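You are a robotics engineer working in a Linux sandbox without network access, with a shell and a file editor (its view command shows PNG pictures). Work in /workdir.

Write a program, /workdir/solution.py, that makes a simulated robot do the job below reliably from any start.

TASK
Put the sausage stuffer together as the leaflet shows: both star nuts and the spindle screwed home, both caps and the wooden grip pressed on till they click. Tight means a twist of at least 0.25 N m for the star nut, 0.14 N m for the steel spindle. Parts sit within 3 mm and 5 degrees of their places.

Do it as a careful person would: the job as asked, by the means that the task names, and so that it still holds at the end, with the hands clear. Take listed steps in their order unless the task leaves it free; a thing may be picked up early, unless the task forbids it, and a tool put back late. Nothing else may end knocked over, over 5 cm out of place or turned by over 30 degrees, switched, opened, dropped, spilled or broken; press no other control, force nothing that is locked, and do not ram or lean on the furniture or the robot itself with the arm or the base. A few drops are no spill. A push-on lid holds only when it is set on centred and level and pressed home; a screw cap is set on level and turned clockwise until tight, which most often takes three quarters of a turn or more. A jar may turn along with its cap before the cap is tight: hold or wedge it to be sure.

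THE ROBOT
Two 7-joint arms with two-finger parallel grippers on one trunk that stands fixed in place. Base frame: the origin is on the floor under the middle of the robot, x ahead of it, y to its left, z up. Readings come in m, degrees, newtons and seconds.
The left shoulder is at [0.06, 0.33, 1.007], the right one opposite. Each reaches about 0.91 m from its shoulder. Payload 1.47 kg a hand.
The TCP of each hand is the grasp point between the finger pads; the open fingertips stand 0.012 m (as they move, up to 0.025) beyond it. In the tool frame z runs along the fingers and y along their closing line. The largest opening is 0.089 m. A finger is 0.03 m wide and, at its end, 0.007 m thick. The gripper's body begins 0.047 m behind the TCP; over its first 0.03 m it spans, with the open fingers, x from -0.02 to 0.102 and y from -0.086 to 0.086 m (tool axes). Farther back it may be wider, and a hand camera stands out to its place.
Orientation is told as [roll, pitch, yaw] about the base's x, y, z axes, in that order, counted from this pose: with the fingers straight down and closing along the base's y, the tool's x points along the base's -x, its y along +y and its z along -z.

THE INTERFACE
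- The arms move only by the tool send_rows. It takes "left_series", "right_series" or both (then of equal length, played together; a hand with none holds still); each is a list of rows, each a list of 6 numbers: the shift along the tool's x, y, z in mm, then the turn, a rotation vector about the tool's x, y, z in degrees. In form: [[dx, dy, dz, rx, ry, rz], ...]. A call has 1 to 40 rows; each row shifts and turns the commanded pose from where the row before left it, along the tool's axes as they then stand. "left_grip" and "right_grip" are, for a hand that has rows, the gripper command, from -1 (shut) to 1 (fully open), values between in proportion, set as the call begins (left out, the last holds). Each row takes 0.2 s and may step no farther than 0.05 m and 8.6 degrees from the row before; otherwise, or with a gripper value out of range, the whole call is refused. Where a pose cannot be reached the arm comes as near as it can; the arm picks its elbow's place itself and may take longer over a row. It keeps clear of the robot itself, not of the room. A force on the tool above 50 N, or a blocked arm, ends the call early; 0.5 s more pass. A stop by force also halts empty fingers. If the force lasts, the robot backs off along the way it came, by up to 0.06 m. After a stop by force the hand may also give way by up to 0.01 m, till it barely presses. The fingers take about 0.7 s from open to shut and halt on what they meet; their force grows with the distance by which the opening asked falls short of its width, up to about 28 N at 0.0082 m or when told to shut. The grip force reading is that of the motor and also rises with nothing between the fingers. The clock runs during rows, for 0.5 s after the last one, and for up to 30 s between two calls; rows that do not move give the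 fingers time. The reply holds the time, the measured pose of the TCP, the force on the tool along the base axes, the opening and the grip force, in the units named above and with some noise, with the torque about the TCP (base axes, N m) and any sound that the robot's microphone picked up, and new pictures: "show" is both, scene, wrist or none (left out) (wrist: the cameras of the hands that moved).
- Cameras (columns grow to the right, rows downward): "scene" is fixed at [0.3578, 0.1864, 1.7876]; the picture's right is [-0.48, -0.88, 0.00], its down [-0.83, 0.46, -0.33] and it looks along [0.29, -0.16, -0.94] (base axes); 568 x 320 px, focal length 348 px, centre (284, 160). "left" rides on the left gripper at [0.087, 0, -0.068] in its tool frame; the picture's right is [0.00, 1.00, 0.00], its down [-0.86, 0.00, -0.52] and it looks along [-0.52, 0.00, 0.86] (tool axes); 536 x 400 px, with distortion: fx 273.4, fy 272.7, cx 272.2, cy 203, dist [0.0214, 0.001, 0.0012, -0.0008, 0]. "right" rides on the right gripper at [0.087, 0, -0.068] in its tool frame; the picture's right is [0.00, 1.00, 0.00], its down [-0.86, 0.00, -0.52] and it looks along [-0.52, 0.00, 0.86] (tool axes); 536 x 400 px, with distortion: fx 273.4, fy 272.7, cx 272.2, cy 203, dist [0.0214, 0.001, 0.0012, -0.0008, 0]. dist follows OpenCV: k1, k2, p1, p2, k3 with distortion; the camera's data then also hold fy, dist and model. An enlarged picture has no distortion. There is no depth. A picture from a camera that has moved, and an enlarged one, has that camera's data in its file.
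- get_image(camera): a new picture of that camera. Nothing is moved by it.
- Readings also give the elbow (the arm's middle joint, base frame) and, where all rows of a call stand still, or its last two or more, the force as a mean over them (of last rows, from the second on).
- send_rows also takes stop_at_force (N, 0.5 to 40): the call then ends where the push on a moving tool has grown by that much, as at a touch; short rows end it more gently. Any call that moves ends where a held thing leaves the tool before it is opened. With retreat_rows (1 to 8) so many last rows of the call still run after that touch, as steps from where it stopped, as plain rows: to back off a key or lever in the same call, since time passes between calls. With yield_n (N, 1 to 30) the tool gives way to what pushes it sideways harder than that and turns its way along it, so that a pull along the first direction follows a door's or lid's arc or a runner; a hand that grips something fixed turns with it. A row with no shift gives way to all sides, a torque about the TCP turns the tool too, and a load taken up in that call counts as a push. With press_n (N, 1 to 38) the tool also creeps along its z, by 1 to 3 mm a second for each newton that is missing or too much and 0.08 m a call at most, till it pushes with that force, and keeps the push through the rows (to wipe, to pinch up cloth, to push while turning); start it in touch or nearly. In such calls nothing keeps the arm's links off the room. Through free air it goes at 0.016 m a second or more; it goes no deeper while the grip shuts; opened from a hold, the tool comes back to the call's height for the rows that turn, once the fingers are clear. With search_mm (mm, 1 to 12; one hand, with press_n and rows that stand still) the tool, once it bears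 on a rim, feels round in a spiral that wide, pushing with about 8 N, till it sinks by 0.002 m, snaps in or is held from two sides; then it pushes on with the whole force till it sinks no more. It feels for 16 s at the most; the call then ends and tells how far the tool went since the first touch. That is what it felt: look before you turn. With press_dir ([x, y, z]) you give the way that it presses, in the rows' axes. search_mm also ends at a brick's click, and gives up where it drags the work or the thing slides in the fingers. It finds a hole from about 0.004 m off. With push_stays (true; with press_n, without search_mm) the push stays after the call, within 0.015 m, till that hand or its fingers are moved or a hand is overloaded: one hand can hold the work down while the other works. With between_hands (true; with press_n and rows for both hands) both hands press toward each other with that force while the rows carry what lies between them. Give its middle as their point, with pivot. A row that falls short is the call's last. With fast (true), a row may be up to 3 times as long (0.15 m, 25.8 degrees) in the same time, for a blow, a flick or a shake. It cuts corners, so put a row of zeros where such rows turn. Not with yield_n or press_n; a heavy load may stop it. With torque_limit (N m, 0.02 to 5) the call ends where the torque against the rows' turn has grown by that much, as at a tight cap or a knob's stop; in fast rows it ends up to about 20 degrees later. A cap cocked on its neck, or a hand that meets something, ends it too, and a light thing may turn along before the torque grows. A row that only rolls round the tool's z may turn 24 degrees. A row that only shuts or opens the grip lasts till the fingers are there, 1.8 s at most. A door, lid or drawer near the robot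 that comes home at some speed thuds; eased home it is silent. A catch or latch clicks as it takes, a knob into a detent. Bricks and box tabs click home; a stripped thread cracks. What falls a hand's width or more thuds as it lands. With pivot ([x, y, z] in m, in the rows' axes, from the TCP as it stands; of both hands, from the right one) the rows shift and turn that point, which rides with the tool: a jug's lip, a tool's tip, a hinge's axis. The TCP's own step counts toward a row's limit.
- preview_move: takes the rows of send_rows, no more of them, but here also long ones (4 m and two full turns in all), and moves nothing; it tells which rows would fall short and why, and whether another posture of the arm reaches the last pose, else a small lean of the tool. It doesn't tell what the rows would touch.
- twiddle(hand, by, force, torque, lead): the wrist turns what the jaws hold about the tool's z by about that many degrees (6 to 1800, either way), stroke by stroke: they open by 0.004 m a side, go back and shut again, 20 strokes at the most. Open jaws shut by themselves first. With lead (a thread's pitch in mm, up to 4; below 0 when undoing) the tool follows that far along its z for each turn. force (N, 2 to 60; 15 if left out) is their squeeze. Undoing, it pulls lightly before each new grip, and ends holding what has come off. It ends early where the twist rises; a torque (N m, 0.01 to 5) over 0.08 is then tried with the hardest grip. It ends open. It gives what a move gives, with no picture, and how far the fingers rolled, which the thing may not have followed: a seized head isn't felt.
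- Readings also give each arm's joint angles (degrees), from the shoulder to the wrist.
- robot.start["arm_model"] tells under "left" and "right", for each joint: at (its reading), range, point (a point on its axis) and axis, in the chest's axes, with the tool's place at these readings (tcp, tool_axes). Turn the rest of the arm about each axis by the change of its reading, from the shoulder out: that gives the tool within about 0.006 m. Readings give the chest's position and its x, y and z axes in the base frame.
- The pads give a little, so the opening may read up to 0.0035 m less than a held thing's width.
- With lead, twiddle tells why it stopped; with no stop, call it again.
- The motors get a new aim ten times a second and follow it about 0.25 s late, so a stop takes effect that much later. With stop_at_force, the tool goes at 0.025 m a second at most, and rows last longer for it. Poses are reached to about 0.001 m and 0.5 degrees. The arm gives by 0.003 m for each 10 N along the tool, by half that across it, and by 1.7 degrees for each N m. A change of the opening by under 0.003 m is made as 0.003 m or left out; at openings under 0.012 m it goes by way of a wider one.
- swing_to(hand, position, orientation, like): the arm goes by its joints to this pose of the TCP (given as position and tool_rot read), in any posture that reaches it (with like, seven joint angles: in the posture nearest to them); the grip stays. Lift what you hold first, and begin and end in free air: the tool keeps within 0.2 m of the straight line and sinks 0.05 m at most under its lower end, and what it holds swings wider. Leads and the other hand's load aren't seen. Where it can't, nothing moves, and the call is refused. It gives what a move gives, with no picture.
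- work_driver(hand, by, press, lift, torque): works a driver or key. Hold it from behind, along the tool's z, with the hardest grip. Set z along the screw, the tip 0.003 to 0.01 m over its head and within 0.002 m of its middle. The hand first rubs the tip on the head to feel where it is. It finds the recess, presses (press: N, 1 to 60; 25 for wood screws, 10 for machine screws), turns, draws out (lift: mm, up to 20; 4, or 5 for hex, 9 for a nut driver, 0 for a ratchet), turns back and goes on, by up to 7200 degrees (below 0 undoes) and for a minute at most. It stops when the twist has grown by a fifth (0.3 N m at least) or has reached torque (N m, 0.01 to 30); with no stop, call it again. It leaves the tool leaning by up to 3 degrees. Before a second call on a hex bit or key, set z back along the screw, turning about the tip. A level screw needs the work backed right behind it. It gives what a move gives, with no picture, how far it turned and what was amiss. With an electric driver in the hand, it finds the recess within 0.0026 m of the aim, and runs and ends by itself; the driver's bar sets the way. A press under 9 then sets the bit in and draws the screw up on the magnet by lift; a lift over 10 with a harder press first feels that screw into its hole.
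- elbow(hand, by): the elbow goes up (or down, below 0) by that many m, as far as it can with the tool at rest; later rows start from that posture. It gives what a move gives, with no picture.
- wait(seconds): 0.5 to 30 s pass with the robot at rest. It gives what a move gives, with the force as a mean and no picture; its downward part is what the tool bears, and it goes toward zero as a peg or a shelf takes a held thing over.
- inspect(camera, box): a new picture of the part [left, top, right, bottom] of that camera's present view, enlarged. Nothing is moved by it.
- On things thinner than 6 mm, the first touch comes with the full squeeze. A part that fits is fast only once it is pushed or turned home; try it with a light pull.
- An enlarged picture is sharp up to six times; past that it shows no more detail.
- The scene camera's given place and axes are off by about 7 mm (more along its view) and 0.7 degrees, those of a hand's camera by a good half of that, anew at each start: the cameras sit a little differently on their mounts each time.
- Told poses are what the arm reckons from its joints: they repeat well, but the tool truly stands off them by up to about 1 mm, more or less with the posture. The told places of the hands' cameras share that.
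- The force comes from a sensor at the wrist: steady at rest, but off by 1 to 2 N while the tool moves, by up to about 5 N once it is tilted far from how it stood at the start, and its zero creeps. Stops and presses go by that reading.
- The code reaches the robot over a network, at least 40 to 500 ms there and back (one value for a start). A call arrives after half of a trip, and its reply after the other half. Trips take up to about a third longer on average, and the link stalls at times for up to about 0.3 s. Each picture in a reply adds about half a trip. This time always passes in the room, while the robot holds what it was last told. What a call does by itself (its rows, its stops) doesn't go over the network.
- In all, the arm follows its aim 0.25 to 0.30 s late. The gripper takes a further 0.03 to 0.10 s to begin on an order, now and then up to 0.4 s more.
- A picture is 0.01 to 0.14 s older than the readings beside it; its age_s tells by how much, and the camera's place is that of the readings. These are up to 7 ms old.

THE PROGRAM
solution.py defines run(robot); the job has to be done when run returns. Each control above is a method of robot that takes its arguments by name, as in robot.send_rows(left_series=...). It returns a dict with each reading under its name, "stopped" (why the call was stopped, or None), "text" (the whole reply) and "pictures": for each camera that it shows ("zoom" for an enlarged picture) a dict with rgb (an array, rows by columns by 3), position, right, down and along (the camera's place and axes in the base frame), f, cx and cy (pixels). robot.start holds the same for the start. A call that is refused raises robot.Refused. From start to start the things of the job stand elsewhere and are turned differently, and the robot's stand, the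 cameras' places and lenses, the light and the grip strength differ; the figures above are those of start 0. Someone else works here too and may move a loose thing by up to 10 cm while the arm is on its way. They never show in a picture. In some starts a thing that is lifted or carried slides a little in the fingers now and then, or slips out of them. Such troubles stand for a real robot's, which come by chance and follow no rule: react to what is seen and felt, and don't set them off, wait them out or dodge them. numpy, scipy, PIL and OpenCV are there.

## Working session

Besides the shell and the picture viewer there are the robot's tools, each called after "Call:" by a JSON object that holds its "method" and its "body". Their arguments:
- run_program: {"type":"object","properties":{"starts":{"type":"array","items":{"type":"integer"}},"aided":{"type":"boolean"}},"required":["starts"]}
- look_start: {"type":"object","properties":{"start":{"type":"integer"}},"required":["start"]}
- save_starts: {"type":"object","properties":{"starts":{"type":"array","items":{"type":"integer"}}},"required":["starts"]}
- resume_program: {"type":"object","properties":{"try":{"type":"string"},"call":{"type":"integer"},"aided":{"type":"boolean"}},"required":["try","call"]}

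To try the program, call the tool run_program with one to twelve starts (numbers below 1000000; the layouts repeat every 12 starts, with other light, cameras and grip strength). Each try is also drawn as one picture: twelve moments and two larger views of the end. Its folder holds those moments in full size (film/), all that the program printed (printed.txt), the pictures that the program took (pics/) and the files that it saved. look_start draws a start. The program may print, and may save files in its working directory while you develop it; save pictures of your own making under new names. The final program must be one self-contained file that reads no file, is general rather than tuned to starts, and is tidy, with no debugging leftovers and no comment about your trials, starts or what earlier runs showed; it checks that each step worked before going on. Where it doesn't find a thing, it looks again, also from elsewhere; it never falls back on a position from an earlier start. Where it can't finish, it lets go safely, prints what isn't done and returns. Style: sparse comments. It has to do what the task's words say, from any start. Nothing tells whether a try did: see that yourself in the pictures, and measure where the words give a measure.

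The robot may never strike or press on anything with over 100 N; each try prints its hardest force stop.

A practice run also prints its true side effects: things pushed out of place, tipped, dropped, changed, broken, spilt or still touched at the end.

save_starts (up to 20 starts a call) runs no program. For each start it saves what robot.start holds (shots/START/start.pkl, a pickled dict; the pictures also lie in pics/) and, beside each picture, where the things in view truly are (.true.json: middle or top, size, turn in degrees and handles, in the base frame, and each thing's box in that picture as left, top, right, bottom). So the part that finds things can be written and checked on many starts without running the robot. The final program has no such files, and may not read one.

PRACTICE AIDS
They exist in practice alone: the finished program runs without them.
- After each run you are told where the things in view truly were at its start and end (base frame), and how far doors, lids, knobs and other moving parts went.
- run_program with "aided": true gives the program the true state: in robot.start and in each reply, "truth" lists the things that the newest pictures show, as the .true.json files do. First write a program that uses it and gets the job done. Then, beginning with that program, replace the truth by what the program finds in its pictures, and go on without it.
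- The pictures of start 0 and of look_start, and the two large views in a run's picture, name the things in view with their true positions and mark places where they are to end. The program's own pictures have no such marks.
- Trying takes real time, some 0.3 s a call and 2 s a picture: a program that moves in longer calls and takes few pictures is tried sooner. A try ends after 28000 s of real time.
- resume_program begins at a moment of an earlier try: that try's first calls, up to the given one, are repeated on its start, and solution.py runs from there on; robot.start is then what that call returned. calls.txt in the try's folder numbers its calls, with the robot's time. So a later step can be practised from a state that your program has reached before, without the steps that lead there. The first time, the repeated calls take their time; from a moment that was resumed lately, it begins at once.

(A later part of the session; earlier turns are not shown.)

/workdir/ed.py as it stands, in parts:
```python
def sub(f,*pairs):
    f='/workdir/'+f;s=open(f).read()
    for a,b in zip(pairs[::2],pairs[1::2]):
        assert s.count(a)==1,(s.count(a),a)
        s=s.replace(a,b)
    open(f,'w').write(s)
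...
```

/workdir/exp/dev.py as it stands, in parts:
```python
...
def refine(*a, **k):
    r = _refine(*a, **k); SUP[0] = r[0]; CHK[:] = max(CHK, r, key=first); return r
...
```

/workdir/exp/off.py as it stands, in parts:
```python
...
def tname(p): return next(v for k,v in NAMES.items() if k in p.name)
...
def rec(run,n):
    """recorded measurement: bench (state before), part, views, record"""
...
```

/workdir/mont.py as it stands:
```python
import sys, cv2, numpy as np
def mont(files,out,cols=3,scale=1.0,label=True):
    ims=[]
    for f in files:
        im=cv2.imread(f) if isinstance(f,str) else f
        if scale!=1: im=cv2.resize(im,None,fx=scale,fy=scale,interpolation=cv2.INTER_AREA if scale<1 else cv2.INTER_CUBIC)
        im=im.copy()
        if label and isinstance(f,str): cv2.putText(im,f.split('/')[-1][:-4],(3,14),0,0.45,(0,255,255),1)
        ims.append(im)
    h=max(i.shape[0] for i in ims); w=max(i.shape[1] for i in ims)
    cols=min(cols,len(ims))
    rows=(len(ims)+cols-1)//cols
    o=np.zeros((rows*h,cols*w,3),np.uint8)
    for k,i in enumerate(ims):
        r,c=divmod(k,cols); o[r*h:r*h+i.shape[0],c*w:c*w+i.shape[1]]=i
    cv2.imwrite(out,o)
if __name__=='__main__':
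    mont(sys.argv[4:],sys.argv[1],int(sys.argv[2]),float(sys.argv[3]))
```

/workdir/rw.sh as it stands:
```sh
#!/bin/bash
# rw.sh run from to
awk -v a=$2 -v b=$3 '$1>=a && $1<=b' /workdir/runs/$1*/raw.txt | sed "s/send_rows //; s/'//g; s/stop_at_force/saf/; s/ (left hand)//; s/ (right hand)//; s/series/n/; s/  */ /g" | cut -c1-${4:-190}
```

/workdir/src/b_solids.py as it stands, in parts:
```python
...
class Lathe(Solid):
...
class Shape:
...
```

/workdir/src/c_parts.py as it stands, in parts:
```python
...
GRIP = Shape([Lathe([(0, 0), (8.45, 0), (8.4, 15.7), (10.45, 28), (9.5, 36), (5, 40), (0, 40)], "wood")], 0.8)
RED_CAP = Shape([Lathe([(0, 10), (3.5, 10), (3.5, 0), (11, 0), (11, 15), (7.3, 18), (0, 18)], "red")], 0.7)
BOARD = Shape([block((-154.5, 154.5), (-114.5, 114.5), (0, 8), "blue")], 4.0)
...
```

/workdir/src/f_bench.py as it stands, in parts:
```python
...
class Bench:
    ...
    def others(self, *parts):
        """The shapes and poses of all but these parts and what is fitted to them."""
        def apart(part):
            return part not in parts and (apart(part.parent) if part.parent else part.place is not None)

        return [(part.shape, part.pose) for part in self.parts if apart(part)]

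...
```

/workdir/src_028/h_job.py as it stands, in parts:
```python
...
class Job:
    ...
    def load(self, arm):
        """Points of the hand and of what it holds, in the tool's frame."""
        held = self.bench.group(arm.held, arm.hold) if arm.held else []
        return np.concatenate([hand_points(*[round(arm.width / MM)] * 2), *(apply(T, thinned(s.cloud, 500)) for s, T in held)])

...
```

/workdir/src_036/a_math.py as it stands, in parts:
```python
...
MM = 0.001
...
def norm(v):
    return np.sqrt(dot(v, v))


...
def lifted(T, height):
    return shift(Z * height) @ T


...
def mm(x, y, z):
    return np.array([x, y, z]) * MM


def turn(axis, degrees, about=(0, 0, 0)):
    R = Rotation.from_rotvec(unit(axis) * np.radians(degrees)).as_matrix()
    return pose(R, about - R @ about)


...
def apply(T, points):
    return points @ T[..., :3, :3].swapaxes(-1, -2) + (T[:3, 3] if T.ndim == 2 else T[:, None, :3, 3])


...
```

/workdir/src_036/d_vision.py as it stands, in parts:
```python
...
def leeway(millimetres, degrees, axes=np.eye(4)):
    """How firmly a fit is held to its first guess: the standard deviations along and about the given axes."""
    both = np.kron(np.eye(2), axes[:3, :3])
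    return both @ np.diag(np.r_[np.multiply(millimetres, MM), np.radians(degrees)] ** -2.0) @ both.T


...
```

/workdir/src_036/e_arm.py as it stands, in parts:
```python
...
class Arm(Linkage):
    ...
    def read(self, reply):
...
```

```bash
cd /workdir && cat > exp/fb.py <<'E'
import pickle,glob,numpy as np
for run,ns in (('228',(94,101,103,104)),('230',(99,106,107,109,110)),('234',(100,107,109,110)),('235',(100,102,103)),('236',(118,120,121))):
  for n in ns:
    r=pickle.load(open(glob.glob(f'runs/040_start{run}/r{n:03d}_*')[0],'rb'))
    t={u['name']:u for u in r['truth'][::-1]}
    s=np.array(t['steel spindle']['centre'])
    print(run,n,*[(k[:9],((np.array(t[k]['centre'])-s)*1e3).round(1).tolist(),t[k]['tilt'],round(t[k]['yaw'])) for k in ('black handwheel','red wheel cap','wooden grip')],s[2],t['steel spindle']['tilt'])
print(t['red wheel cap'])
E
python3 exp/fb.py; grep -h heard runs/040_start23[45]/raw.txt | cut -c1-200
```

```text
228 94 ('black han', [0.0, 1.0, 47.0], 0, 161) ('red wheel', [0.0, 1.0, 57.0], 0, -38) ('wooden gr', [-142.0, -360.0, -130.0], 0, 1) 0.878 0
228 101 ('black han', [0.0, 1.0, 47.0], 0, 159) ('red wheel', [0.0, 1.0, 57.0], 0, -38) ('wooden gr', [-37.0, 15.0, 66.0], 0, -65) 0.878 0
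228 103 ('black han', [0.0, 1.0, 47.0], 0, 159) ('red wheel', [0.0, 1.0, 57.0], 0, -38) ('wooden gr', [-37.0, 15.0, 66.0], 0, -65) 0.878 0
228 104 ('black han', [0.0, 1.0, 47.0], 0, 159) ('red wheel', [0.0, 1.0, 57.0], 0, -38) ('wooden gr', [-37.0, 15.0, 66.0], 0, -65) 0.878 0
230 99 ('black han', [0.0, 0.0, 47.0], 0, 134) ('red wheel', [0.0, 0.0, 57.0], 0, 157) ('wooden gr', [-209.0, -352.0, -130.0], 0, -3) 0.878 0
230 106 ('black han', [0.0, 0.0, 47.0], 0, 134) ('red wheel', [0.0, 0.0, 57.0], 0, 154) ('wooden gr', [-27.0, 28.0, 67.0], 0, 4) 0.878 0
230 107 ('black han', [0.0, 0.0, 47.0], 0, 134) ('red wheel', [0.0, 0.0, 57.0], 0, 161) ('wooden gr', [-27.0, 28.0, 66.0], 0, 5) 0.878 0
230 109 ('black han', [0.0, 0.0, 47.0], 0, 134) ('red wheel', [0.0, 0.0, 57.0], 0, 161) ('wooden gr', [-27.0, 28.0, 66.0], 0, 5) 0.878 0
230 110 ('black han', [0.0, 0.0, 47.0], 0, 134) ('red wheel', [0.0, 0.0, 55.0], 0, 163) ('wooden gr', [-27.0, 28.0, 66.0], 0, 5) 0.878 0
234 100 ('black han', [1.0, 0.0, 47.0], 0, 176) ('red wheel', [0.0, 0.0, 57.0], 0, 27) ('wooden gr', [96.0, -347.0, -130.0], 0, 103) 0.878 0
234 107 ('black han', [1.0, 0.0, 47.0], 0, 176) ('red wheel', [0.0, 0.0, 57.0], 0, 27) ('wooden gr', [-39.0, 3.0, 66.0], 0, 85) 0.878 0
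234 109 ('black han', [1.0, 0.0, 47.0], 0, 176) ('red wheel', [0.0, 0.0, 57.0], 0, 27) ('wooden gr', [-39.0, 3.0, 66.0], 0, 85) 0.878 0
234 110 ('black han', [1.0, 0.0, 47.0], 0, 176) ('red wheel', [0.0, 0.0, 57.0], 0, 27) ('wooden gr', [-39.0, 3.0, 66.0], 0, 85) 0.878 0
235 100 ('black han', [1.0, 0.0, 47.0], 0, 146) ('red wheel', [0.0, 0.0, 57.0], 0, -152) ('wooden gr', [-32.0, 22.0, 66.0], 0, -98) 0.878 0
235 102 ('black han', [1.0, 0.0, 47.0], 0, 146) ('red wheel', [0.0, 0.0, 57.0], 0, -152) ('wooden gr', [-32.0, 22.0, 66.0], 0, -98) 0.878 0
235 103 ('black han', [1.0, 0.0, 47.0], 0, 146) ('red wheel', [0.0, 0.0, 57.0], 0, -152) ('wooden gr', [-32.0, 22.0, 66.0], 0, -98) 0.878 0
236 118 ('black han', [1.0, 0.0, 47.0], 0, 164) ('red wheel', [0.0, 0.0, 57.0], 0, 27) ('wooden gr', [-37.0, 11.0, 66.0], 0, 105) 0.878 0
236 120 ('black han', [1.0, 0.0, 47.0], 0, 164) ('red wheel', [0.0, 0.0, 57.0], 0, 27) ('wooden gr', [-37.0, 11.0, 66.0], 0, 105) 0.878 0
236 121 ('black han', [1.0, 0.0, 47.0], 0, 164) ('red wheel', [0.0, 0.0, 57.0], 0, 27) ('wooden gr', [-37.0, 11.0, 66.0], 0, 105) 0.878 0
{'name': 'red wheel cap', 'centre': [0.688, 0.111, 0.935], 'size': [0.022, 0.022, 0.018], 'yaw': 27.0, 'tilt': 0, 'foot_top_z': [0.926, 0.944]}
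220 send_rows {'series': 1} t408 [622.4 293.6 771.5] F [-1.8  0.8  8.9] Mz 0.01 w 14.1 g 27.7  {'heard': 'snap'}
895 send_rows {'series': 1, 'grip': -0.28} t1802 [660.5  96.9 953.5] F [ 0.4 -0.1  1. ] Mz 0.0 w 31.7 g 0.1  {'heard': 'snap'}
941 send_rows {'series': 1} t1865 [614.5  98.5 957.6] F [-0.8 -1.2 15.5] Mz -0.02 w 20.0 g 28.3  {'heard': 'snap'}
198 send_rows {'series': 1} t401 [537.6  37.2 763.9] F [-3.  -1.7 10.3] Mz -0.01 w 13.7 g 27.9  {'heard': 'snap'}
927 send_rows {'series': 1, 'grip': -0.28} t1909 [728.6  96.4 945.6] F [ 0.  -0.4  0.2] Mz 0.07 w 32.4 g 0.0  {'heard': 'snap'}
978 send_rows {'series': 1} t2002 [701.4 137.7 957.3] F [-1.9  0.3 14.1] Mz 0.02 w 20.3 g 28.2  {'heard': 'snap'}
```

```bash
cd /workdir && ./rw.sh 040_start234 892 897; ./rw.sh 040_start235 924 928; grep heard runs/040_start2{28,30,31,36}/raw.txt | cut -c1-200; grep -B1 "grip.*snap" runs/0[23]*/raw.txt | cut -c1-220 | head -20
```

```text
893 {n: 6, saf: 8} t1799 [660.9 96.7 969. ] F [0.3 0.1 1.1] Mz -0.01 w 21.6 g 28.0 
894 {n: 8, saf: 4, yield_n: 2} t1801 [660.3 96.7 956.5] F [1.4 0. 4.4] Mz 0.0 w 21.6 g 28.2 
895 {n: 1, grip: -0.28} t1802 [660.5 96.9 953.5] F [ 0.4 -0.1 1. ] Mz 0.0 w 31.7 g 0.1 {heard: snap}
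896 {n: 3} t1804 [660.1 97.4 981.3] F [0.7 0.1 1.5] Mz -0.01 w 31.7 g 0.1 
897 {n: 2} t1805 [660.1 97.4 980.8] F [ 0.7 -0.3 1. ] Mz 0.01 w 31.7 g 0.0 
925 {n: 6, saf: 8} t1905 [727.4 96.9 961.4] F [-0.3 -0.9 0.3] Mz 0.06 w 21.6 g 27.9 
926 {n: 8, saf: 4, yield_n: 2} t1907 [727.3 96.9 947.4] F [-0.3 -0.6 2.8] Mz 0.06 w 21.6 g 28.2 
927 {n: 1, grip: -0.28} t1909 [728.6 96.4 945.6] F [ 0. -0.4 0.2] Mz 0.07 w 32.4 g 0.0 {heard: snap}
928 {n: 3} t1910 [728.1 96.7 974.2] F [-0.1 -0.8 0.2] Mz 0.08 w 32.4 g 0.0 
runs/040_start228/raw.txt:196 send_rows {'series': 1} t417 [542.6 -12.  766.2] F [-2.2 -0.9 10.3] Mz 0.0 w 14.0 g 22.6  {'heard': 'snap'}
runs/040_start228/raw.txt:1138 send_rows {'series': 1, 'grip': -0.28} t2440 [743.4  57.1 944.1] F [0.  0.6 0.6] Mz -0.12 w 32.5 g 0.0  {'heard': 'snap'}
runs/040_start228/raw.txt:1186 send_rows {'series': 1} t2523 [715.3  65.7 957.5] F [-2.6 -0.1 14.2] Mz -0.13 w 20.0 g 22.6  {'heard': 'snap'}
runs/040_start230/raw.txt:193 send_rows {'series': 1} t395 [567.1  69.2 764.8] F [-1.8 -1.2  9.1] Mz -0.01 w 14.1 g 22.3  {'heard': 'snap'}
runs/040_start230/raw.txt:1134 send_rows {'series': 1} t2421 [740.9 161.5 980.5] F [-0.9  1.4 11.5] Mz 0.01 w 0.0 g 18.0  {'heard': 'snap'}
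runs/040_start230/raw.txt:1163 send_rows {'series': 1} t2463 [772.5 119.1 967.2] F [ 1.8 -1.4 10.6] Mz 0.14 w 0.0 g 16.0  {'heard': 'snap'}
runs/040_start231/raw.txt:256 send_rows {'series': 1} t461 [269.  735.7 774.1] F [-1.6 -2.2 10.2] Mz -0.02 w 14.0 g 27.6  {'heard': 'snap'}
runs/040_start231/raw.txt:1001 send_rows {'series': 1, 'grip': -0.3} t1892 [509.6 470.4 959.9] F [-0.1 -0.4 -0.7] Mz 0.04 w 30.4 g 0.1  {'heard': 'thud', 'stops so far': 1}
runs/040_start231/raw.txt:1105 send_rows {'series': 1} t2077 [503.4 511.  952.2] F [-1.1 -0.6 10.3] Mz 0.03 w 22.0 g 27.9  {'heard': 'snap', 'stops so far': 1}
runs/040_start231/raw.txt:1178 send_rows {'series': 1} t2218 [520.2 458.9 953.1] F [-0.1 -1.7  9.9] Mz 0.04 w 20.4 g 27.8  {'heard': 'pop', 'stops so far': 1}
runs/040_start231/raw.txt:1186 send_rows {'series': 5} t2227 [519.7 461.1 995.6] F [-0.7 -0.7 -0.8] Mz 0.01 w 30.8 g 0.0  {'heard': 'thud', 'stops so far': 1}
runs/040_start231/raw.txt:1462 send_rows {'series': 1} t2714 [502.8 512.7 949.9] F [-3.3 -1.1 10.1] Mz 0.05 w 21.6 g 27.7  {'heard': 'snap', 'hardest press of base, trunk or arm so far': '57 N', 'stop
runs/040_start236/raw.txt:258 send_rows {'series': 1} t500 [ 557.7 -105.   771.9] F [-0.2 -0.7  8.9] Mz 0.01 w 14.1 g 27.8  {'heard': 'snap'}
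runs/040_start236/raw.txt:382 send_rows {'series': 11} t750 [ 683.3  279.2 1097.7] F [-0.1 -0.7 -0.5] Mz 0.03 w 0.0 g 21.5 row 10 (left hand): the held thing left the tool {'heard': 'thud'}
runs/040_start236/raw.txt:991 send_rows {'series': 1, 'grip': -0.28} t2073 [685.9 113.3 951.3] F [ 1.1 -0.3 -0.4] Mz 0.01 w 31.7 g 0.1  {'heard': 'snap'}
runs/040_start236/raw.txt:1101 send_rows {'series': 1} t2274 [649.9 141.9 951.7] F [-1.4  0.9 14.7] Mz -0.11 w 20.3 g 27.7  {'heard': 'snap'}
```

```bash
cd /workdir; export OMP_NUM_THREADS=1 OPENBLAS_NUM_THREADS=1; cat exp/show.py; python3 exp/show.py 040_start231:117 040_start231:122 040_start231:148; cat src/d_vision.py
```

```text
"""show.py run:n[:view] ...  -> v/a.png with the fitted outline"""
exec(open('/workdir/exp/off.py').read())
ims=[]
for a in sys.argv[1:]:
    run,n,*k=a.split(':');b,p,vs,d=rec(run,int(n))
    for q,(fitted,T) in zip(b.parts,d['after']['places']): q.parent,q.place=q.host if fitted else None,T
    arm=[x for x in d['after']['arms'] if x[0]==d['after']['active']][0]
    survey=len(vs)>4
    g=b.others() if survey else b.group(p,arm[3]@arm[6]) if d['held'] is p else [(p.shape,p.pose)]
    for v in ([vs[int(k[0])]] if k else vs): ims.append(draw(v,g,screens=[] if survey or d['held'] is p else b.others(p)+b.group(p,p.pose)[1:]))
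sheet(ims,*((2,'v/a.png',(1032,760)) if survey else (min(3,len(ims)),)))
# ---------------------------------------------------------------- pictures

# Middle and spread of log(red / green), log(blue / green) and log(brightness), with the table's wood as the reference.
TABLE_TONE = np.array([153, 128, 89])
TONES = {"green": ((-0.32, -0.18, 4.5), (0.13, 0.10, 0.5)), "pink": ((0.31, -0.11, 4.8), (0.12, 0.08, 0.5)),
         "white": ((0.02, -0.08, 5.3), (0.07, 0.10, 0.3)), "black": ((0.0, -0.01, 3.9), (0.10, 0.12, 0.75)),
         "yellow": ((0.24, -1.45, 4.95), (0.14, 0.80, 0.7)), "red": ((1.05, -0.14, 4.9), (0.50, 0.20, 0.7)),
         "wood": ((0.33, -0.58, 4.9), (0.11, 0.20, 0.5)), "steel": ((0.0, -0.04, 5.0), (0.09, 0.12, 0.7)),
         "blue": ((-0.24, 0.17, 4.7), (0.12, 0.12, 0.7)), "table": ((0.18, -0.36, 4.9), (0.09, 0.18, 0.7))}
SEEN = 0.2  # the least support by picture edges at which a thing counts as seen
REACHES = 3, 3, 2, 2, 1.2, 1.2, 0.7, 0.7  # how far, in mm, each round of a fit looks for those edges


def camera_of(picture):
    return frame(picture["along"], picture["down"], picture["position"])


def thinned(items, most):
    return items if len(items) <= most else items[(spread(most) * len(items)).astype(int)]


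def batches(items, most):
    return np.array_split(items, len(items) // most + 1)


def unscreened(points, eye, screens):
    seen = np.ones(len(points), bool)
    for shape, T in screens:
        if seen.any():
            back = inv(T)
            seen[seen] = ~shape.hides(apply(back, points[seen]), apply(back, eye))
    return seen


def slopes_of(rgb):
    soft = cv2.GaussianBlur(rgb.astype(np.float32), (0, 0), 0.9)
    light = cv2.blur(soft.mean(2), (21, 21))[..., None] + 30
    return [cv2.Sobel(soft, -1, dx, 1 - dx, scale=1 / 8) / light for dx in (1, 0)]


def balance(rgb):
    """The gains that give the table's wood, the warmest large surface in the picture, its usual colour."""
    samples = cv2.blur(rgb, (3, 3))[::3, ::3].reshape(-1, 3) + 4.0
    warmth = np.log(samples[:, 0] / samples[:, 2]) * (samples[:, 0] > 70)
    return TABLE_TONE / np.median(samples[warmth > np.percentile(warmth, 92) - 0.15], 0)


class View:
    """A picture with its camera, and the (shape, pose) pairs that always stand in its way."""

    def __init__(self, picture, camera, screens=(), gains=None):
        self.rgb, self.f = picture["rgb"], picture["f"]
        self.soft, self.gains = cv2.GaussianBlur(self.rgb, (0, 0), 0.8), balance(self.rgb) if gains is None else gains
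        self.centre = np.array([picture["cx"], picture["cy"]]) - 0.5
        self.camera, self.screens = camera, list(screens)
        self.size = np.array(self.rgb.shape[1::-1])
        self.slopes = [np.int16(slope * 5000) for slope in slopes_of(self.rgb)]
        self.maps = None

    @property
    def eye(self):
        return self.camera[:3, 3]

    def pixels(self, points):
        p = (points - self.eye) @ self.camera[:3, :3]
        return self.centre + self.f * p[..., :2] / np.maximum(p[..., 2:], MM)

    def likeness(self, colour, points):
        """How well the picture matches the colour at each point, from 0 to 1."""
        middle, scatter = np.float32(TONES[colour])
        uv = np.clip(self.pixels(points) + 0.5, 0, self.size - 1).astype(int)
        red, green, blue = np.float32((self.soft[uv[:, 1], uv[:, 0]] + 4.0) * self.gains).T
        away = (np.log([red / green, blue / green, np.maximum(np.maximum(red, green), blue)]).T - middle) / scatter
        return 1 / (1 + np.square(dot(away * away, away * away)))

    def frames(self, points):
        uv = self.pixels(points)
        return ((uv > 4) & (uv < self.size - 5)).all(1)

    def shows(self, points, screens=()):
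        seen = self.frames(points)
        seen[seen] = unscreened(points[seen], self.eye, [*screens, *self.screens])
        return seen

    def edges(self, group, screens=(), most=400):
        """Points and tangents of the edges that this view shows of a group of (shape, pose) pairs."""
        found = []
        for shape, T in group:
            rows = shape.edges[shape.outline(apply(inv(T), self.eye))] @ T[:3, :3].T
            rows[:, 0] += T[:3, 3]
            found.append(thinned(rows[self.frames(rows[:, 0])], most))
        points, tangents, *normals = np.concatenate(found).transpose(1, 0, 2)
        seen = self.shows(points + 0.3 * MM * unit(sum(normals)), [*group, *screens])
        seen &= norm(np.cross(unit(points - self.eye), tangents)) > 0.2
        return points[seen], tangents[seen]

    def covers(self, group, screens):
        return len(self.edges(group, screens)[0]) > 25

    def trace(self, points, tangents, reach):
        """For each model edge point: its side direction, the picture edge's offset along it, and that edge's weight."""
        side = unit(np.cross(points - self.eye, tangents))
        uv = self.pixels(points)
        along = unit(self.pixels(points + 1e-4 * tangents) - uv)
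        normal = along[:, ::-1] * [1, -1]
        scale = dot(self.pixels(points + 1e-4 * side) - uv, normal) / 1e-4 + 1e-9
        span = int(np.clip(np.ceil(reach * np.median(np.abs(scale))), 2, 60)) + 1
        paces = np.arange(-span, span + 1)
        grid = uv[:, None] + normal[:, None] * paces[:, None]
        stride = (along * np.maximum(np.abs(scale) * MM, 2)[:, None])[:, None]
        gx, gy = (sum(cv2.remap(slope, np.float32(grid + k * stride), None, cv2.INTER_LINEAR) / 15000 for k in (-1, 0, 1))
                  for slope in self.slopes)
        strength, skew = (norm(gx * d[:, :1, None] + gy * d[:, 1:, None]) for d in (normal, along))
        left, mid, right = strength[:, :-2], strength[:, 1:-1], strength[:, 2:]
        clear = np.maximum(mid - 2 * skew[:, 1:-1] - 0.006, 0)
        weight = clear / (clear + 0.02) * ((mid > left) & (mid >= right))
        best = np.arange(len(uv)), np.argmax(weight * np.exp(-1.5 * (paces[1:-1] / span) ** 2), 1)
        peak = 0.5 * (left[best] - right[best]) / np.minimum(left[best] - 2 * mid[best] + right[best], -1e-9)
        return side, (paces[1:-1][best[1]] + np.clip(peak, -1, 1)) / scale, weight[best]

    def response(self, points, tangents, offsets):
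        """For each offset: the summed strength of like-running picture edges near the shifted points."""
        if self.maps is None:
            size = self.size * min(1.0, np.median(norm(points - self.eye)) / (self.f * 0.5 * MM))
            gx, gy = slopes_of(cv2.resize(self.rgb, size.astype(int), interpolation=cv2.INTER_AREA))
            maps = []
            for c, s, _ in level(np.arange(12) * 15.0).tolist():
                clear = np.maximum(norm(gy * c - gx * s) - 1.5 * norm(gx * c + gy * s) - 0.006, 0)
                maps.append(cv2.GaussianBlur(cv2.dilate(255 * clear / (clear + 0.03), None), (0, 0), 1.0))
            self.maps = np.array(maps).astype(np.uint8)
        size = np.array(self.maps.shape[:0:-1])
        runs = np.round(heading(self.pixels(points + 1e-4 * tangents) - self.pixels(points)) / 15).astype(int) % 12
        spots = (np.clip((self.pixels(points + some[:, None]) + 0.5) * (size / self.size), 0, size - 1).astype(int)
                 for some in batches(offsets, 500))
        return np.concatenate([self.maps[runs, uv[..., 1], uv[..., 0]].sum(1) for uv in spots]) / 255


def scan(group, offsets, views, screens=()):
    """The score and motion of the offset at which a group's edges meet most picture edges."""
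    total, count = np.zeros(len(offsets)), 15
    for view in views:
        points, tangents = view.edges(group, screens, 150)
        if len(points):
            total += view.response(points, tangents, offsets)
            count += len(points)
    return total.max() / count, shift(offsets[total.argmax()])


def leeway(millimetres, degrees, axes=np.eye(4)):
    """How firmly a fit is held to its first guess: the standard deviations along and about the given axes."""
    both = np.kron(np.eye(2), axes[:3, :3])
    return both @ np.diag(np.r_[np.multiply(millimetres, MM), np.radians(degrees)] ** -2.0) @ both.T


def refine(group, views, firmness, screens=(), reaches=REACHES, sway=0.002):
    """Fits a rigid group of (shape, pose) pairs to the picture edges. Gives its edges' support and its first pose.

    Each view as a whole may be off by the share sway of its distance."""
    about = apply(group[0][1], group[0][0].middle)
    state, support, found = np.zeros(6), 0.0, []
    for i, reach in enumerate(np.multiply(reaches, MM)):
        motion = nudged(np.eye(4), state, about)
        if i % 2 == 0:
            moved, back = [(shape, motion @ T) for shape, T in group], inv(motion)
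            found = [(view, *view.edges(moved, screens)) for view in views]
        H, g, hits, count = firmness.copy(), -firmness @ state, 0.0, 5
        for view, points, tangents in found:
            if len(points):
                points = apply(motion @ back, points)
                side, offset, weight = view.trace(points, tangents, reach)
                distance = np.median(norm(points - view.eye))
                weight = weight / (1 + (offset / max(reach / 2, 2 * distance / view.f)) ** 2) ** 2
                hits, count = hits + weight.sum(), count + len(points)
                J = np.c_[side, np.cross(points - about - state[:3], side), offset]
                N = J.T @ (J * weight[:, None]) / (0.3 * MM + distance / view.f) ** 2
                N -= N[:, :3] @ np.linalg.solve(N[:3, :3] + np.eye(3) / (sway * distance) ** 2, N[:3])
                H, g = H + N[:6, :6], g + N[:6, 6]
        state += np.linalg.solve(H, g)
        support = hits / count
    return support, nudged(group[0][1], state, about)
```

View /workdir/v/a.png

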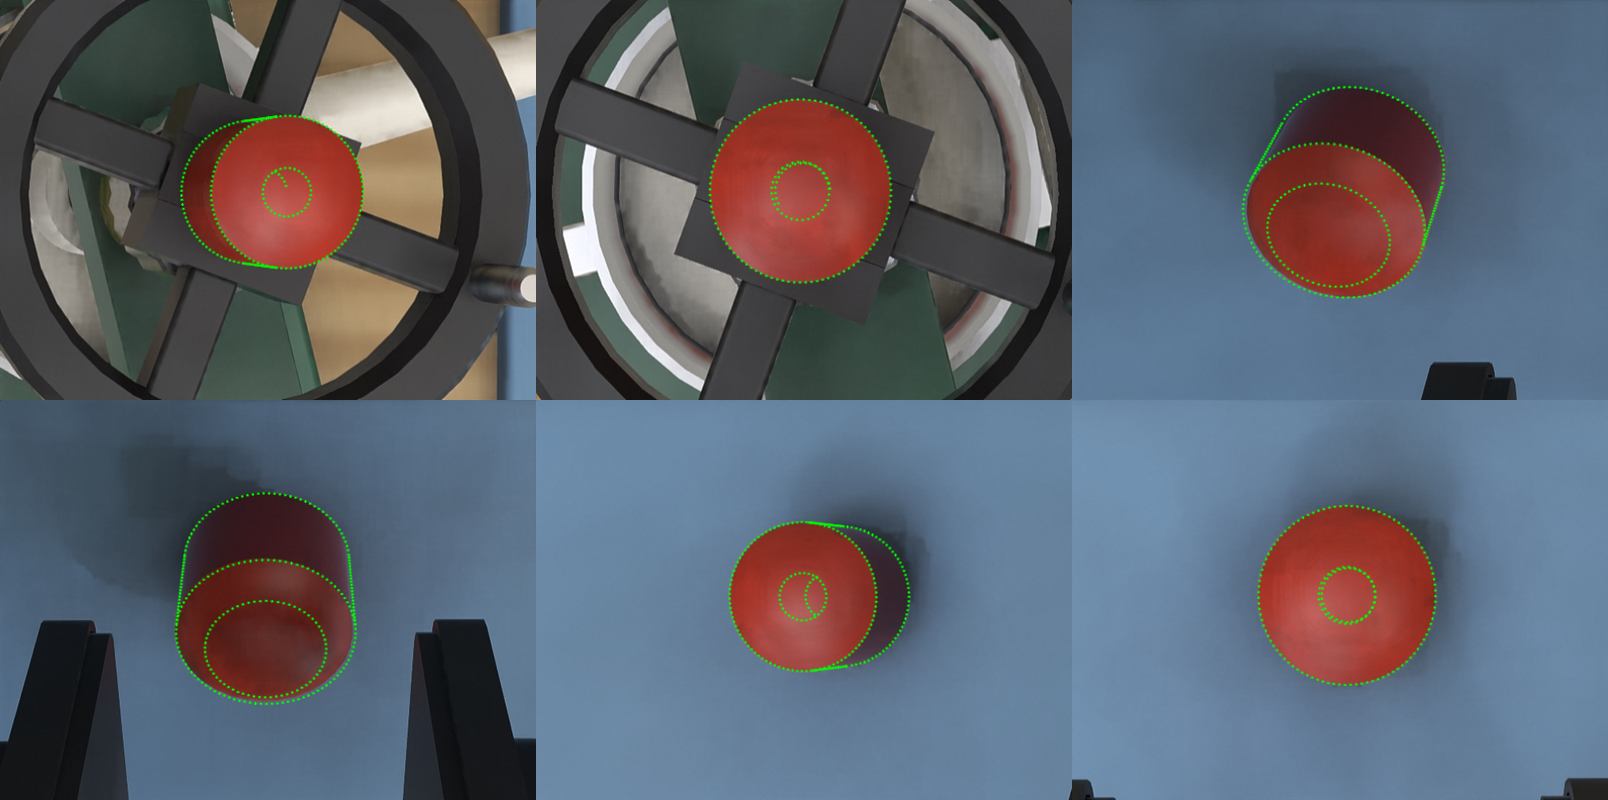

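```bash
cd /workdir && cat src/b_solids.py; cat exp/rm.py; cat ed.py
```

```text
# ---------------------------------------------------------------- solids

def spread(count):
    count = max(int(np.ceil(count)), 1)
    return (np.arange(count) + 0.5) / count


def lattice(*ranges):
    return np.stack(np.meshgrid(*ranges, indexing="ij"), -1).reshape(-1, len(ranges))


def rows_of(*columns):
    return np.concatenate([c.reshape(-1, 3) for c in np.broadcast_arrays(*columns)], 1)


class Solid:
    """An outline in mm, counter-clockwise. Edge rows hold a point, its tangent and both faces' normals."""

    def __init__(self, outline, colour, at=(0, 0, 0), hole=()):
        self.colour, self.at = colour, mm(*at)
        loops = [np.array(loop) * MM for loop in (outline, hole) if len(loop)]
        last, self.a, self.b = (np.concatenate([np.roll(loop, k, 0) for loop in loops]) for k in (1, 0, -1))
        self.along = unit(self.b - self.a)
        self.before, self.out = (v[:, ::-1] * [1, -1] for v in (unit(self.a - last), self.along))
        self.corner = angle(self.before, self.out) > 39


class Lathe(Solid):
    def sweep(self, degrees, rz):
        return level(degrees)[:, None] * rz[..., :1] + Z * rz[..., 1:]

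    def sample(self, step):
        creases, contours, skin = [], [], []
        sides = spread(72) * 360
        for i, (a, b, out) in enumerate(zip(self.a, self.b, self.out)):
            line = a + (b - a) * spread(norm(b - a) / step)[:, None]
            if a[0] > 0:
                ring = spread(max(2 * np.pi * a[0] / step, 16)) * 360
                (creases if self.corner[i] else contours).append(rows_of(
                    self.sweep(ring, a), level(ring + 90)[:, None],
                    self.sweep(ring, self.before[i]), self.sweep(ring, out)))
            if out[0] > 0.2:
                contours.append(rows_of(self.sweep(sides, line), self.sweep(sides, self.along[i]),
                                        self.sweep(sides - 2.5, out), self.sweep(sides + 2.5, out)))
            for point in line[line[:, 0] > 0]:
                ring = spread(2 * np.pi * point[0] / step) * 360
                skin.append(rows_of(self.sweep(ring, point), self.sweep(ring, out)))
        return creases, contours, skin

    def blocks(self, start, way):
        (r0, z0), (r1, z1) = self.a.T, self.b.T
        flat = z0 == z1
        z, dz = start[:, 2:], way[:, 2:] + 1e-12
        pp, pd, dd = (np.sum(u[:, :2] * v[:, :2], 1)[:, None] for u, v in ((start, start), (start, way), (way, way)))
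        t = (z0[flat] - z) / dz
        rr = pp + 2 * t * pd + t * t * dd
        hit = ((t > 0) & (t < 1) & ((rr - r0[flat] ** 2) * (rr - r1[flat] ** 2) < 0)).any(1)
        r0, z0, r1, z1 = r0[~flat], z0[~flat], r1[~flat], z1[~flat]
        slope = (r1 - r0) / (z1 - z0)
        r, dr = r0 + slope * (z - z0), slope * dz
        a, b = dd - dr * dr + 1e-15, pd - r * dr
        root = b * b - a * (pp - r * r)
        for sign in (-1, 1):
            t = (sign * np.sqrt(np.abs(root)) - b) / a
            hit |= ((root > 0) & (t > 0) & (t < 1) & ((z + t * dz - z0) * (z + t * dz - z1) < 0)).any(1)
        return hit


class Prism(Solid):
    def __init__(self, outline, low, high, colour, **where):
        super().__init__(outline, colour, **where)
        self.low, self.high = low * MM, high * MM

    def covers(self, points):
        (x0, y0), (x1, y1), x, y = self.a.T, self.b.T, points[:, :1], points[:, 1:2]
        return (((y0 > y) != (y1 > y)) & (x < x0 + (y - y0) * (x1 - x0) / (y1 - y0 + 1e-15))).sum(1) % 2 == 1

    def sample(self, step):
        creases, contours, skin = [], [], []
        ups = Z * (self.low + (self.high - self.low) * spread((self.high - self.low) / step))[:, None]
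        sides = (np.c_[v, np.zeros(len(v))] for v in (self.a, self.b, self.along, self.out, self.before))
        for corner, a, b, along, out, before in zip(self.corner, *sides):
            line = a + (b - a) * spread(norm(b - a) / step)[:, None]
            creases += [rows_of(line + Z * self.low, along, out, -Z), rows_of(line + Z * self.high, along, out, Z)]
            (creases if corner else contours).append(rows_of(a + ups, Z, before, out))
            skin.append(rows_of(line[:, None] + ups, out))
        spans = (lo + (hi - lo) * spread((hi - lo) / step) for lo, hi in zip(self.a.min(0), self.a.max(0)))
        face = np.stack(np.meshgrid(*spans, [0.0]), -1).reshape(-1, 3)
        face = face[self.covers(face)]
        return creases, contours, skin + [rows_of(face + Z * self.low, -Z), rows_of(face + Z * self.high, Z)]

    def blocks(self, start, way):
        side = self.b - self.a
        dx, dy = self.a[:, 0] - start[:, :1], self.a[:, 1] - start[:, 1:2]
        cross = way[:, :1] * side[:, 1] - way[:, 1:2] * side[:, 0] + 1e-15
        t = (dx * side[:, 1] - dy * side[:, 0]) / cross
        s = (dx * way[:, 1:2] - dy * way[:, :1]) / cross
        z = start[:, 2:] + t * way[:, 2:]
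        hit = ((t > 0) & (t < 1) & (s >= 0) & (s <= 1) & (z > self.low) & (z < self.high)).any(1)
        for height in (self.low, self.high):
            t = (height - start[:, 2]) / (way[:, 2] + 1e-12)
            hit |= (t > 0) & (t < 1) & self.covers(start + way * t[:, None])
        return hit


def block(x, y, z, colour):
    (x0, x1), (y0, y1) = sorted(x), sorted(y)
    return Prism([(x0, y0), (x1, y0), (x1, y1), (x0, y1)], *z, colour)


def pin(x, y, radius, low, high, tip, taper, colour="steel"):
    return Lathe([(0, low), (radius, low), (radius, high - taper), (tip, high), (0, high)], colour, at=(x, y, 0))


class Shape:
    def __init__(self, solids, step=1.5):
        self.solids, self.step = solids, step * MM
        edges, sharp, skin, colours = [], [], [], []
        for solid in solids:
            creases, contours, faces = solid.sample(self.step)
            for rows, store in ((creases + contours, edges), (faces, skin)):
                rows = np.concatenate(rows)
                rows[:, :3] += solid.at
                store.append(rows.reshape(len(rows), -1, 3))
            sharp.append(np.arange(len(edges[-1])) < sum(map(len, creases)))
            colours += [solid.colour] * len(skin[-1])
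        self.edges, self.sharp, self.skin = map(np.concatenate, (edges, sharp, skin))
        self.colours = np.array(colours)
        self.dense = points = np.r_[self.edges[self.sharp, 0], self.skin[::-1, 0]]
        self.cloud = points[np.unique(np.floor(points / (3 * MM)), axis=0, return_index=True)[1]]
        self.middle = (points.min(0) + points.max(0)) / 2
        self.radius = norm(points - self.middle).max()
        cones = dot(self.skin[:, 0] - self.middle, self.skin[:, 1])
        self.centroid = self.middle + 0.75 * cones @ (self.skin[:, 0] - self.middle) / cones.sum()

    def hides(self, points, eye):
        hidden = np.zeros(len(points), bool)
        way = eye - points
        near = norm(np.cross(self.middle - points, unit(way))) < self.radius
        if near.any():
            for solid in self.solids:
                hidden[near] |= solid.blocks(points[near] - solid.at, way[near])
        return hidden

    def outline(self, eye):
        way = eye - self.edges[:, 0]
        one, other = (dot(way, self.edges[:, k]) > 0 for k in (2, 3))
        return np.flatnonzero((one != other) | (self.sharp & one))


class Wire:
    """Straight edges alone, for fitting to a silhouette."""

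    def __init__(self, lines):
        ends = np.array(lines) * MM
        self.edges = np.concatenate([rows_of(a + (b - a) * spread(20)[:, None], unit(b - a), Z, Z)
                                     for a, b in ends]).reshape(-1, 4, 3)
        self.middle = ends.mean((0, 1))

    def hides(self, points, eye):
        return np.zeros(len(points), bool)

    def outline(self, eye):
        return np.arange(len(self.edges))


"""re-run recorded measurements/checks with the present code: rm.py run-prefix..."""
exec(open('/workdir/exp/off.py').read())
cv2.setNumThreads(1)
import types
for pre in sys.argv[1:]:
  for run in sorted(glob.glob(f'runs/{pre}*')):
    out=[];t=time.time()
    for f in sorted(glob.glob(run+'/r*_see.pkl')+glob.glob(run+'/r*_over.pkl')):
        b,p,vs,d=rec(0,os.path.abspath(f));n=os.path.basename(f)[1:4]
        def e(T):
            c=apply(T,p.shape.middle);return min((c-u['centre'] for u in d['truth'] if u['name']==tname(p)),key=norm,default=c*0)*1e3
        if 'over' in f:
            if len(vs)>1: s,T=b.seated(p,vs);out.append(f'{n}{p.name[:4]}:o{s:.2f},{(T-p.host.pose@p.seat)[2,3]*1e3:.1f}')
            continue
        if not(p.parent or any(q.parent is p for q in b.parts)): continue
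        j=types.SimpleNamespace(bench=b,active=types.SimpleNamespace(held=d['held']))
        try: Job.measure(j,p,vs);T=p.pose
        except Trouble: out.append(f'{n}{p.name[:4]}:TROUBLE');continue
        for q,(fitted,S) in zip(b.parts,d['after']['places']): q.place=S
        out.append(f'{n}{p.name[:4]}:{norm(e(p.pose)):.1f}>{norm(e(T)):.1f}')
    print(run[5:],*out,f'{time.time()-t:.0f}s',flush=True)
def sub(f,*pairs):
    f='/workdir/'+f;s=open(f).read()
    for a,b in zip(pairs[::2],pairs[1::2]):
        assert s.count(a)==1,(s.count(a),a)
        s=s.replace(a,b)
    open(f,'w').write(s)
def method(f,text):
    """replaces (or appends before marker) the def with the same name"""
    import re
    f='/workdir/'+f;s=open(f).read();text=text.strip('\n')+'\n';ind,name=re.match(r'( *)def (\w+)',text).groups()
    m=re.search(r'^%sdef %s\(.*?\n(?=\n+ {0,%d}\S|\n*\Z)'%(ind,name,len(ind)),s,re.S|re.M);assert m,name
    open(f,'w').write(s[:m.start()]+text+s[m.end():])
```

```bash
cd /workdir && cat > exp/rc.py <<'E'
exec(open('/workdir/exp/off.py').read())
cv2.setNumThreads(1)
profs={'old':[(11,15),(7.3,18)],'a':[(11,15),(7.2,18)],'b':[(11,14.5),(8,17),(4,18)],'c':[(11,14),(8,16.7),(4,18)],'d':[(11,14),(6.6,17.2),(2,18)]}
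S={k:Shape([Lathe([(0, 10), (3.5, 10), (3.5, 0), (11, 0), *v, (0, 18)], "red")], 0.7) for k,v in profs.items()}
R={}
for f in sorted(glob.glob('runs/03[2-7]*/r*_see.pkl')+glob.glob('runs/040*/r*_see.pkl')):
    if pickle.load(open(f,'rb'))['part']!=12: continue
    b,p,vs,d=rec(0,os.path.abspath(f))
    if len(vs)<2: continue
    for q,(fitted,T) in zip(b.parts,d['after']['places']): q.parent,q.place=q.host if fitted else None,T
    T=p.pose
    if T[2,2]<-.9: T=lifted(T@turn(X,180,mm(0,0,9)),4*MM)
    u=[u for u in d['truth'] if u['name']==tname(p)]
    row=[]
    for k,s in S.items():
        a,A=refine([(s,T)],vs,leeway([5,5,4],[6,6,10]),b.others(p))
        c,C=max((refine([(s,T@turn(X,180,mm(0,0,z)))],vs,leeway([5,5,4],[6,6,10]),b.others(p)) for z in (7,9)),key=first)
        row.append((a,c,norm(apply(A,s.middle)-u[0]['centre'])*1e3 if u else np.nan,(A-T)[:3,3]@T[:3,2]*1e3))
    R.setdefault('up' if T[2,2]>.9 else 'lying',[]).append(row)
for k,v in R.items():
    v=np.array(v);print(k,len(v))
    for i,n in enumerate(S): print(' ',n,np.nanmedian(v[:,i],0),'ratio min/10%/med',np.percentile(v[:,i,0]/v[:,i,1],[0,10,50]))
E
export OMP_NUM_THREADS=1 OPENBLAS_NUM_THREADS=1; time python3 exp/rc.py
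```

```text
up 77
  old [ 0.5   0.55  1.11 -0.38] ratio min/10%/med [0.74 0.86 0.9 ]
  a [ 0.68  0.55  1.1  -0.44] ratio min/10%/med [1.   1.12 1.23]
  b [0.67 0.55 0.86 0.21] ratio min/10%/med [1.   1.1  1.23]
  c [0.65 0.54 1.18 0.96] ratio min/10%/med [1.   1.1  1.25]
  d [0.65 0.54 1.18 0.96] ratio min/10%/med [1.   1.1  1.25]
lying 22
  old [ 0.57  0.52  0.93 -0.  ] ratio min/10%/med [0.9  0.92 1.07]
  a [ 0.64  0.53  0.99 -0.03] ratio min/10%/med [1.11 1.15 1.18]
  b [0.5  0.43 1.58 0.25] ratio min/10%/med [0.98 1.07 1.2 ]
  c [0.42 0.34 2.64 0.83] ratio min/10%/med [0.92 1.   1.18]
  d [0.41 0.35 3.1  1.01] ratio min/10%/med [0.71 0.83 1.16]
real	1m41.686s
user	1m39.758s
sys	0m1.116s
```

```bash
cd /workdir && python3 - <<'E'
from ed import *
sub('src/c_parts.py','(11, 15), (7.3, 18)','(11, 15), (7.2, 18)')
E
cat > exp/rc2.py <<'E'
exec(open('/workdir/exp/off.py').read())
cv2.setNumThreads(1)
R={}
for f in sorted(glob.glob('runs/02[5-9]*/r*_see.pkl')+glob.glob('runs/03*/r*_see.pkl')+glob.glob('runs/040*/r*_see.pkl')):
    d=pickle.load(open(f,'rb'));i=d['part']
    if i not in(3,8,9,13) or len(d['views'])<2 or d['after']['places'][i][0]: continue
    if d['after']['places'][i][1][2,2]>.9 and not '/037' in f: continue
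    b,p,vs,d=rec(0,os.path.abspath(f))
    for q,(fitted,T) in zip(b.parts,d['after']['places']): q.parent,q.place=q.host if fitted else None,T
    T=p.pose;s=p.shape
    a,A=refine([(s,T)],vs,leeway([5,5,4],[6,6,10]),b.others(p))
    c,C=max((refine([(s,T@turn(X,180,s.middle+mm(0,0,z)))],vs,leeway([5,5,4],[6,6,10]),b.others(p)) for z in (-2,0,2)),key=first)
    R.setdefault((p.name,'up' if T[2,2]>.9 else 'other'),[]).append((f[5:].replace('_start',':').replace('_see.pkl',''),round(a,2),round(c,2)))
for k,v in R.items(): print(k,*[(x[0] if k[1]!='up' else '')+' %.2f/%.2f'%x[1:] for x in v])
E
export OMP_NUM_THREADS=1 OPENBLAS_NUM_THREADS=1; time python3 exp/rc2.py
```

```text
('vent cap', 'up')  0.66/0.63  0.71/0.63  0.42/0.51  0.72/0.60  0.46/0.36  0.62/0.57  0.57/0.52  0.61/0.53  0.69/0.60  0.63/0.59  0.47/0.62  0.72/0.63  0.64/0.70  0.62/0.55
('star nut', 'up')  0.67/0.49  0.63/0.46  0.65/0.47  0.60/0.42  0.53/0.37  0.66/0.48  0.66/0.48  0.52/0.37  0.56/0.41  0.59/0.43  0.52/0.40  0.59/0.44  0.64/0.45  0.60/0.44  0.63/0.44  0.60/0.43  0.57/0.43  0.65/0.46  0.62/0.45  0.67/0.50  0.61/0.44  0.58/0.41  0.60/0.43  0.62/0.45
('wooden grip', 'up')  0.64/0.26  0.55/0.15  0.32/0.20  0.59/0.17  0.59/0.15  0.63/0.17  0.44/0.19  0.54/0.22  0.65/0.27  0.64/0.16  0.69/0.37  0.66/0.20
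('wooden grip', 'other') 040:231/r128 0.43/0.21 040:231/r129 0.57/0.26 040:231/r132 0.51/0.24 040:231/r133 0.49/0.18 040:231/r166 0.55/0.20 040:236/r112 0.64/0.27 040:236/r113 0.49/0.17
real	0m22.224s
user	0m18.975s
sys	0m2.041s
```

```bash
cd /workdir && export OMP_NUM_THREADS=1 OPENBLAS_NUM_THREADS=1; grep -h "vent cap" runs/*/out.txt | grep -i "TROUBLE\|tilt [89][0-9]" | cut -c1-150; grep -A4 "see vent cap" runs/037_start22[05]/out.txt | cut -c1-120
```

```text
TROUBLE the vent cap was not gripped grip:1444 < pick:1449 < fit:1643
survey r1 missing [] off [('vent cap', 'err [2.6 4.7 6.2] tilt 86.5/0 yaw -123.0/-127')]
TROUBLE the vent cap is not where it was measure:1597 < approach:1566 < hover:1644 < straddle:1648 < pick:1662 < fit:1877
runs/037_start220/out.txt:  see vent cap r21 0.70 0.67 [ 1.4  0.1 -0.1] err [-1.   0.3 -0.1] tilt 0.0/0 yaw 2.1/102
runs/037_start220/out.txt- pick vent cap right cost 2.9 tilt 0 call 163
runs/037_start220/out.txt:  see vent cap r22 0.71 0.71 [ 0.1  0.1 -0. ] err [-1.3  0.3 -0.1] tilt 0.0/0 yaw 2.6/102
runs/037_start220/out.txt-  hold r23 0.58 w13.6 [ 0.1 -0.   0.7] [ 0.2 -0.4  0. ] err [-0.3  0.4 -0.4] tilt 0.4/0 yaw 2.
runs/037_start220/out.txt-  hold r24 0.71 w13.6 [0.  0.1 0. ] [-0.1  0.1 -0. ] err [-0.3 -0.2 -0.2] tilt 0.1/1 yaw -89.6
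runs/037_start220/out.txt- set_down 177 6 
runs/037_start220/out.txt:  see vent cap r25 0.66 0.64 [ 0.7 -1.1 -0. ] err [-0.5 -1.3 -0. ] tilt 0.0/0 yaw -101.5/9
runs/037_start220/out.txt- pick vent cap left cost 1.5 tilt 0 call 189
runs/037_start220/out.txt:  see vent cap r26 0.65 0.65 [ 0.1  0.  -0. ] err [ 0.1 -0.3 -0.1] tilt 0.0/0 yaw -101.8/9
runs/037_start220/out.txt-  hold r27 0.58 w14.0 [0.3 0.1 0.5] [-0.1 -0.1 -0. ] err [-0.1 -0.3  0. ] tilt 0.3/0 yaw -101.
runs/037_start220/out.txt-  hold r28 0.72 w14.0 [-0.4 -0.   0.4] [0.1 0.2 0. ] err [-0.4 -0.3 -0.3] tilt 0.2/0 yaw 29.8/
runs/037_start220/out.txt-  hold r29 0.60 w14.0 [-0.   0.1  0.1] [-0.2  0.  -0.1] err [-0.  -0.5 -0.7] tilt 0.3/0 yaw 30
runs/037_start220/out.txt-  see piston r30 0.58 0.57 [-0.   0.1  0. ] err [-0.2 -0.5  0. ] tilt 0.0/0 yaw 0.3/0
--
runs/037_start225/out.txt:  see vent cap r26 0.76 0.67 [ 0.1  0.2 -1.4] err [ 0.3  0.4 -1.4] tilt 0.0/0 yaw -14.8/-61
runs/037_start225/out.txt- pick vent cap right cost 1.7 tilt 0 call 228
runs/037_start225/out.txt:  see vent cap r27 0.74 0.67 [-0.  -0.2  0. ] err [-0.1  0.5 -1.4] tilt 0.0/0 yaw -14.5/-61
runs/037_start225/out.txt-  hold r28 0.72 w14.0 [-0.1 -0.   0.2] [-0.4  0.1  0. ] err [-0.5  0.3 -0.2] tilt 0.3/0 yaw -1
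runs/037_start225/out.txt-  hold r29 0.56 w14.0 [ 0.4 -0.  -0.4] [ 0.  -0.1 -0.1] err [-0.8  0.5  0.2] tilt 0.2/0 yaw 16
runs/037_start225/out.txt-  hold r30 0.68 w14.0 [0.  0.1 0. ] [ 0.   0.1 -0.1] err [0.1 0.4 0.1] tilt 0.2/0 yaw 164.9/11
runs/037_start225/out.txt-  see piston r31 0.71 0.71 [ 0.1 -0.  -0. ] err [-0.3 -0.2 -0.1] tilt 0.0/0 yaw 0.0/0
```

```bash
cd /workdir && export OMP_NUM_THREADS=1 OPENBLAS_NUM_THREADS=1; python3 exp/show.py 037_start220:21 037_start220:22 037_start220:23 037_start225:29
```

```text
(no output)
```

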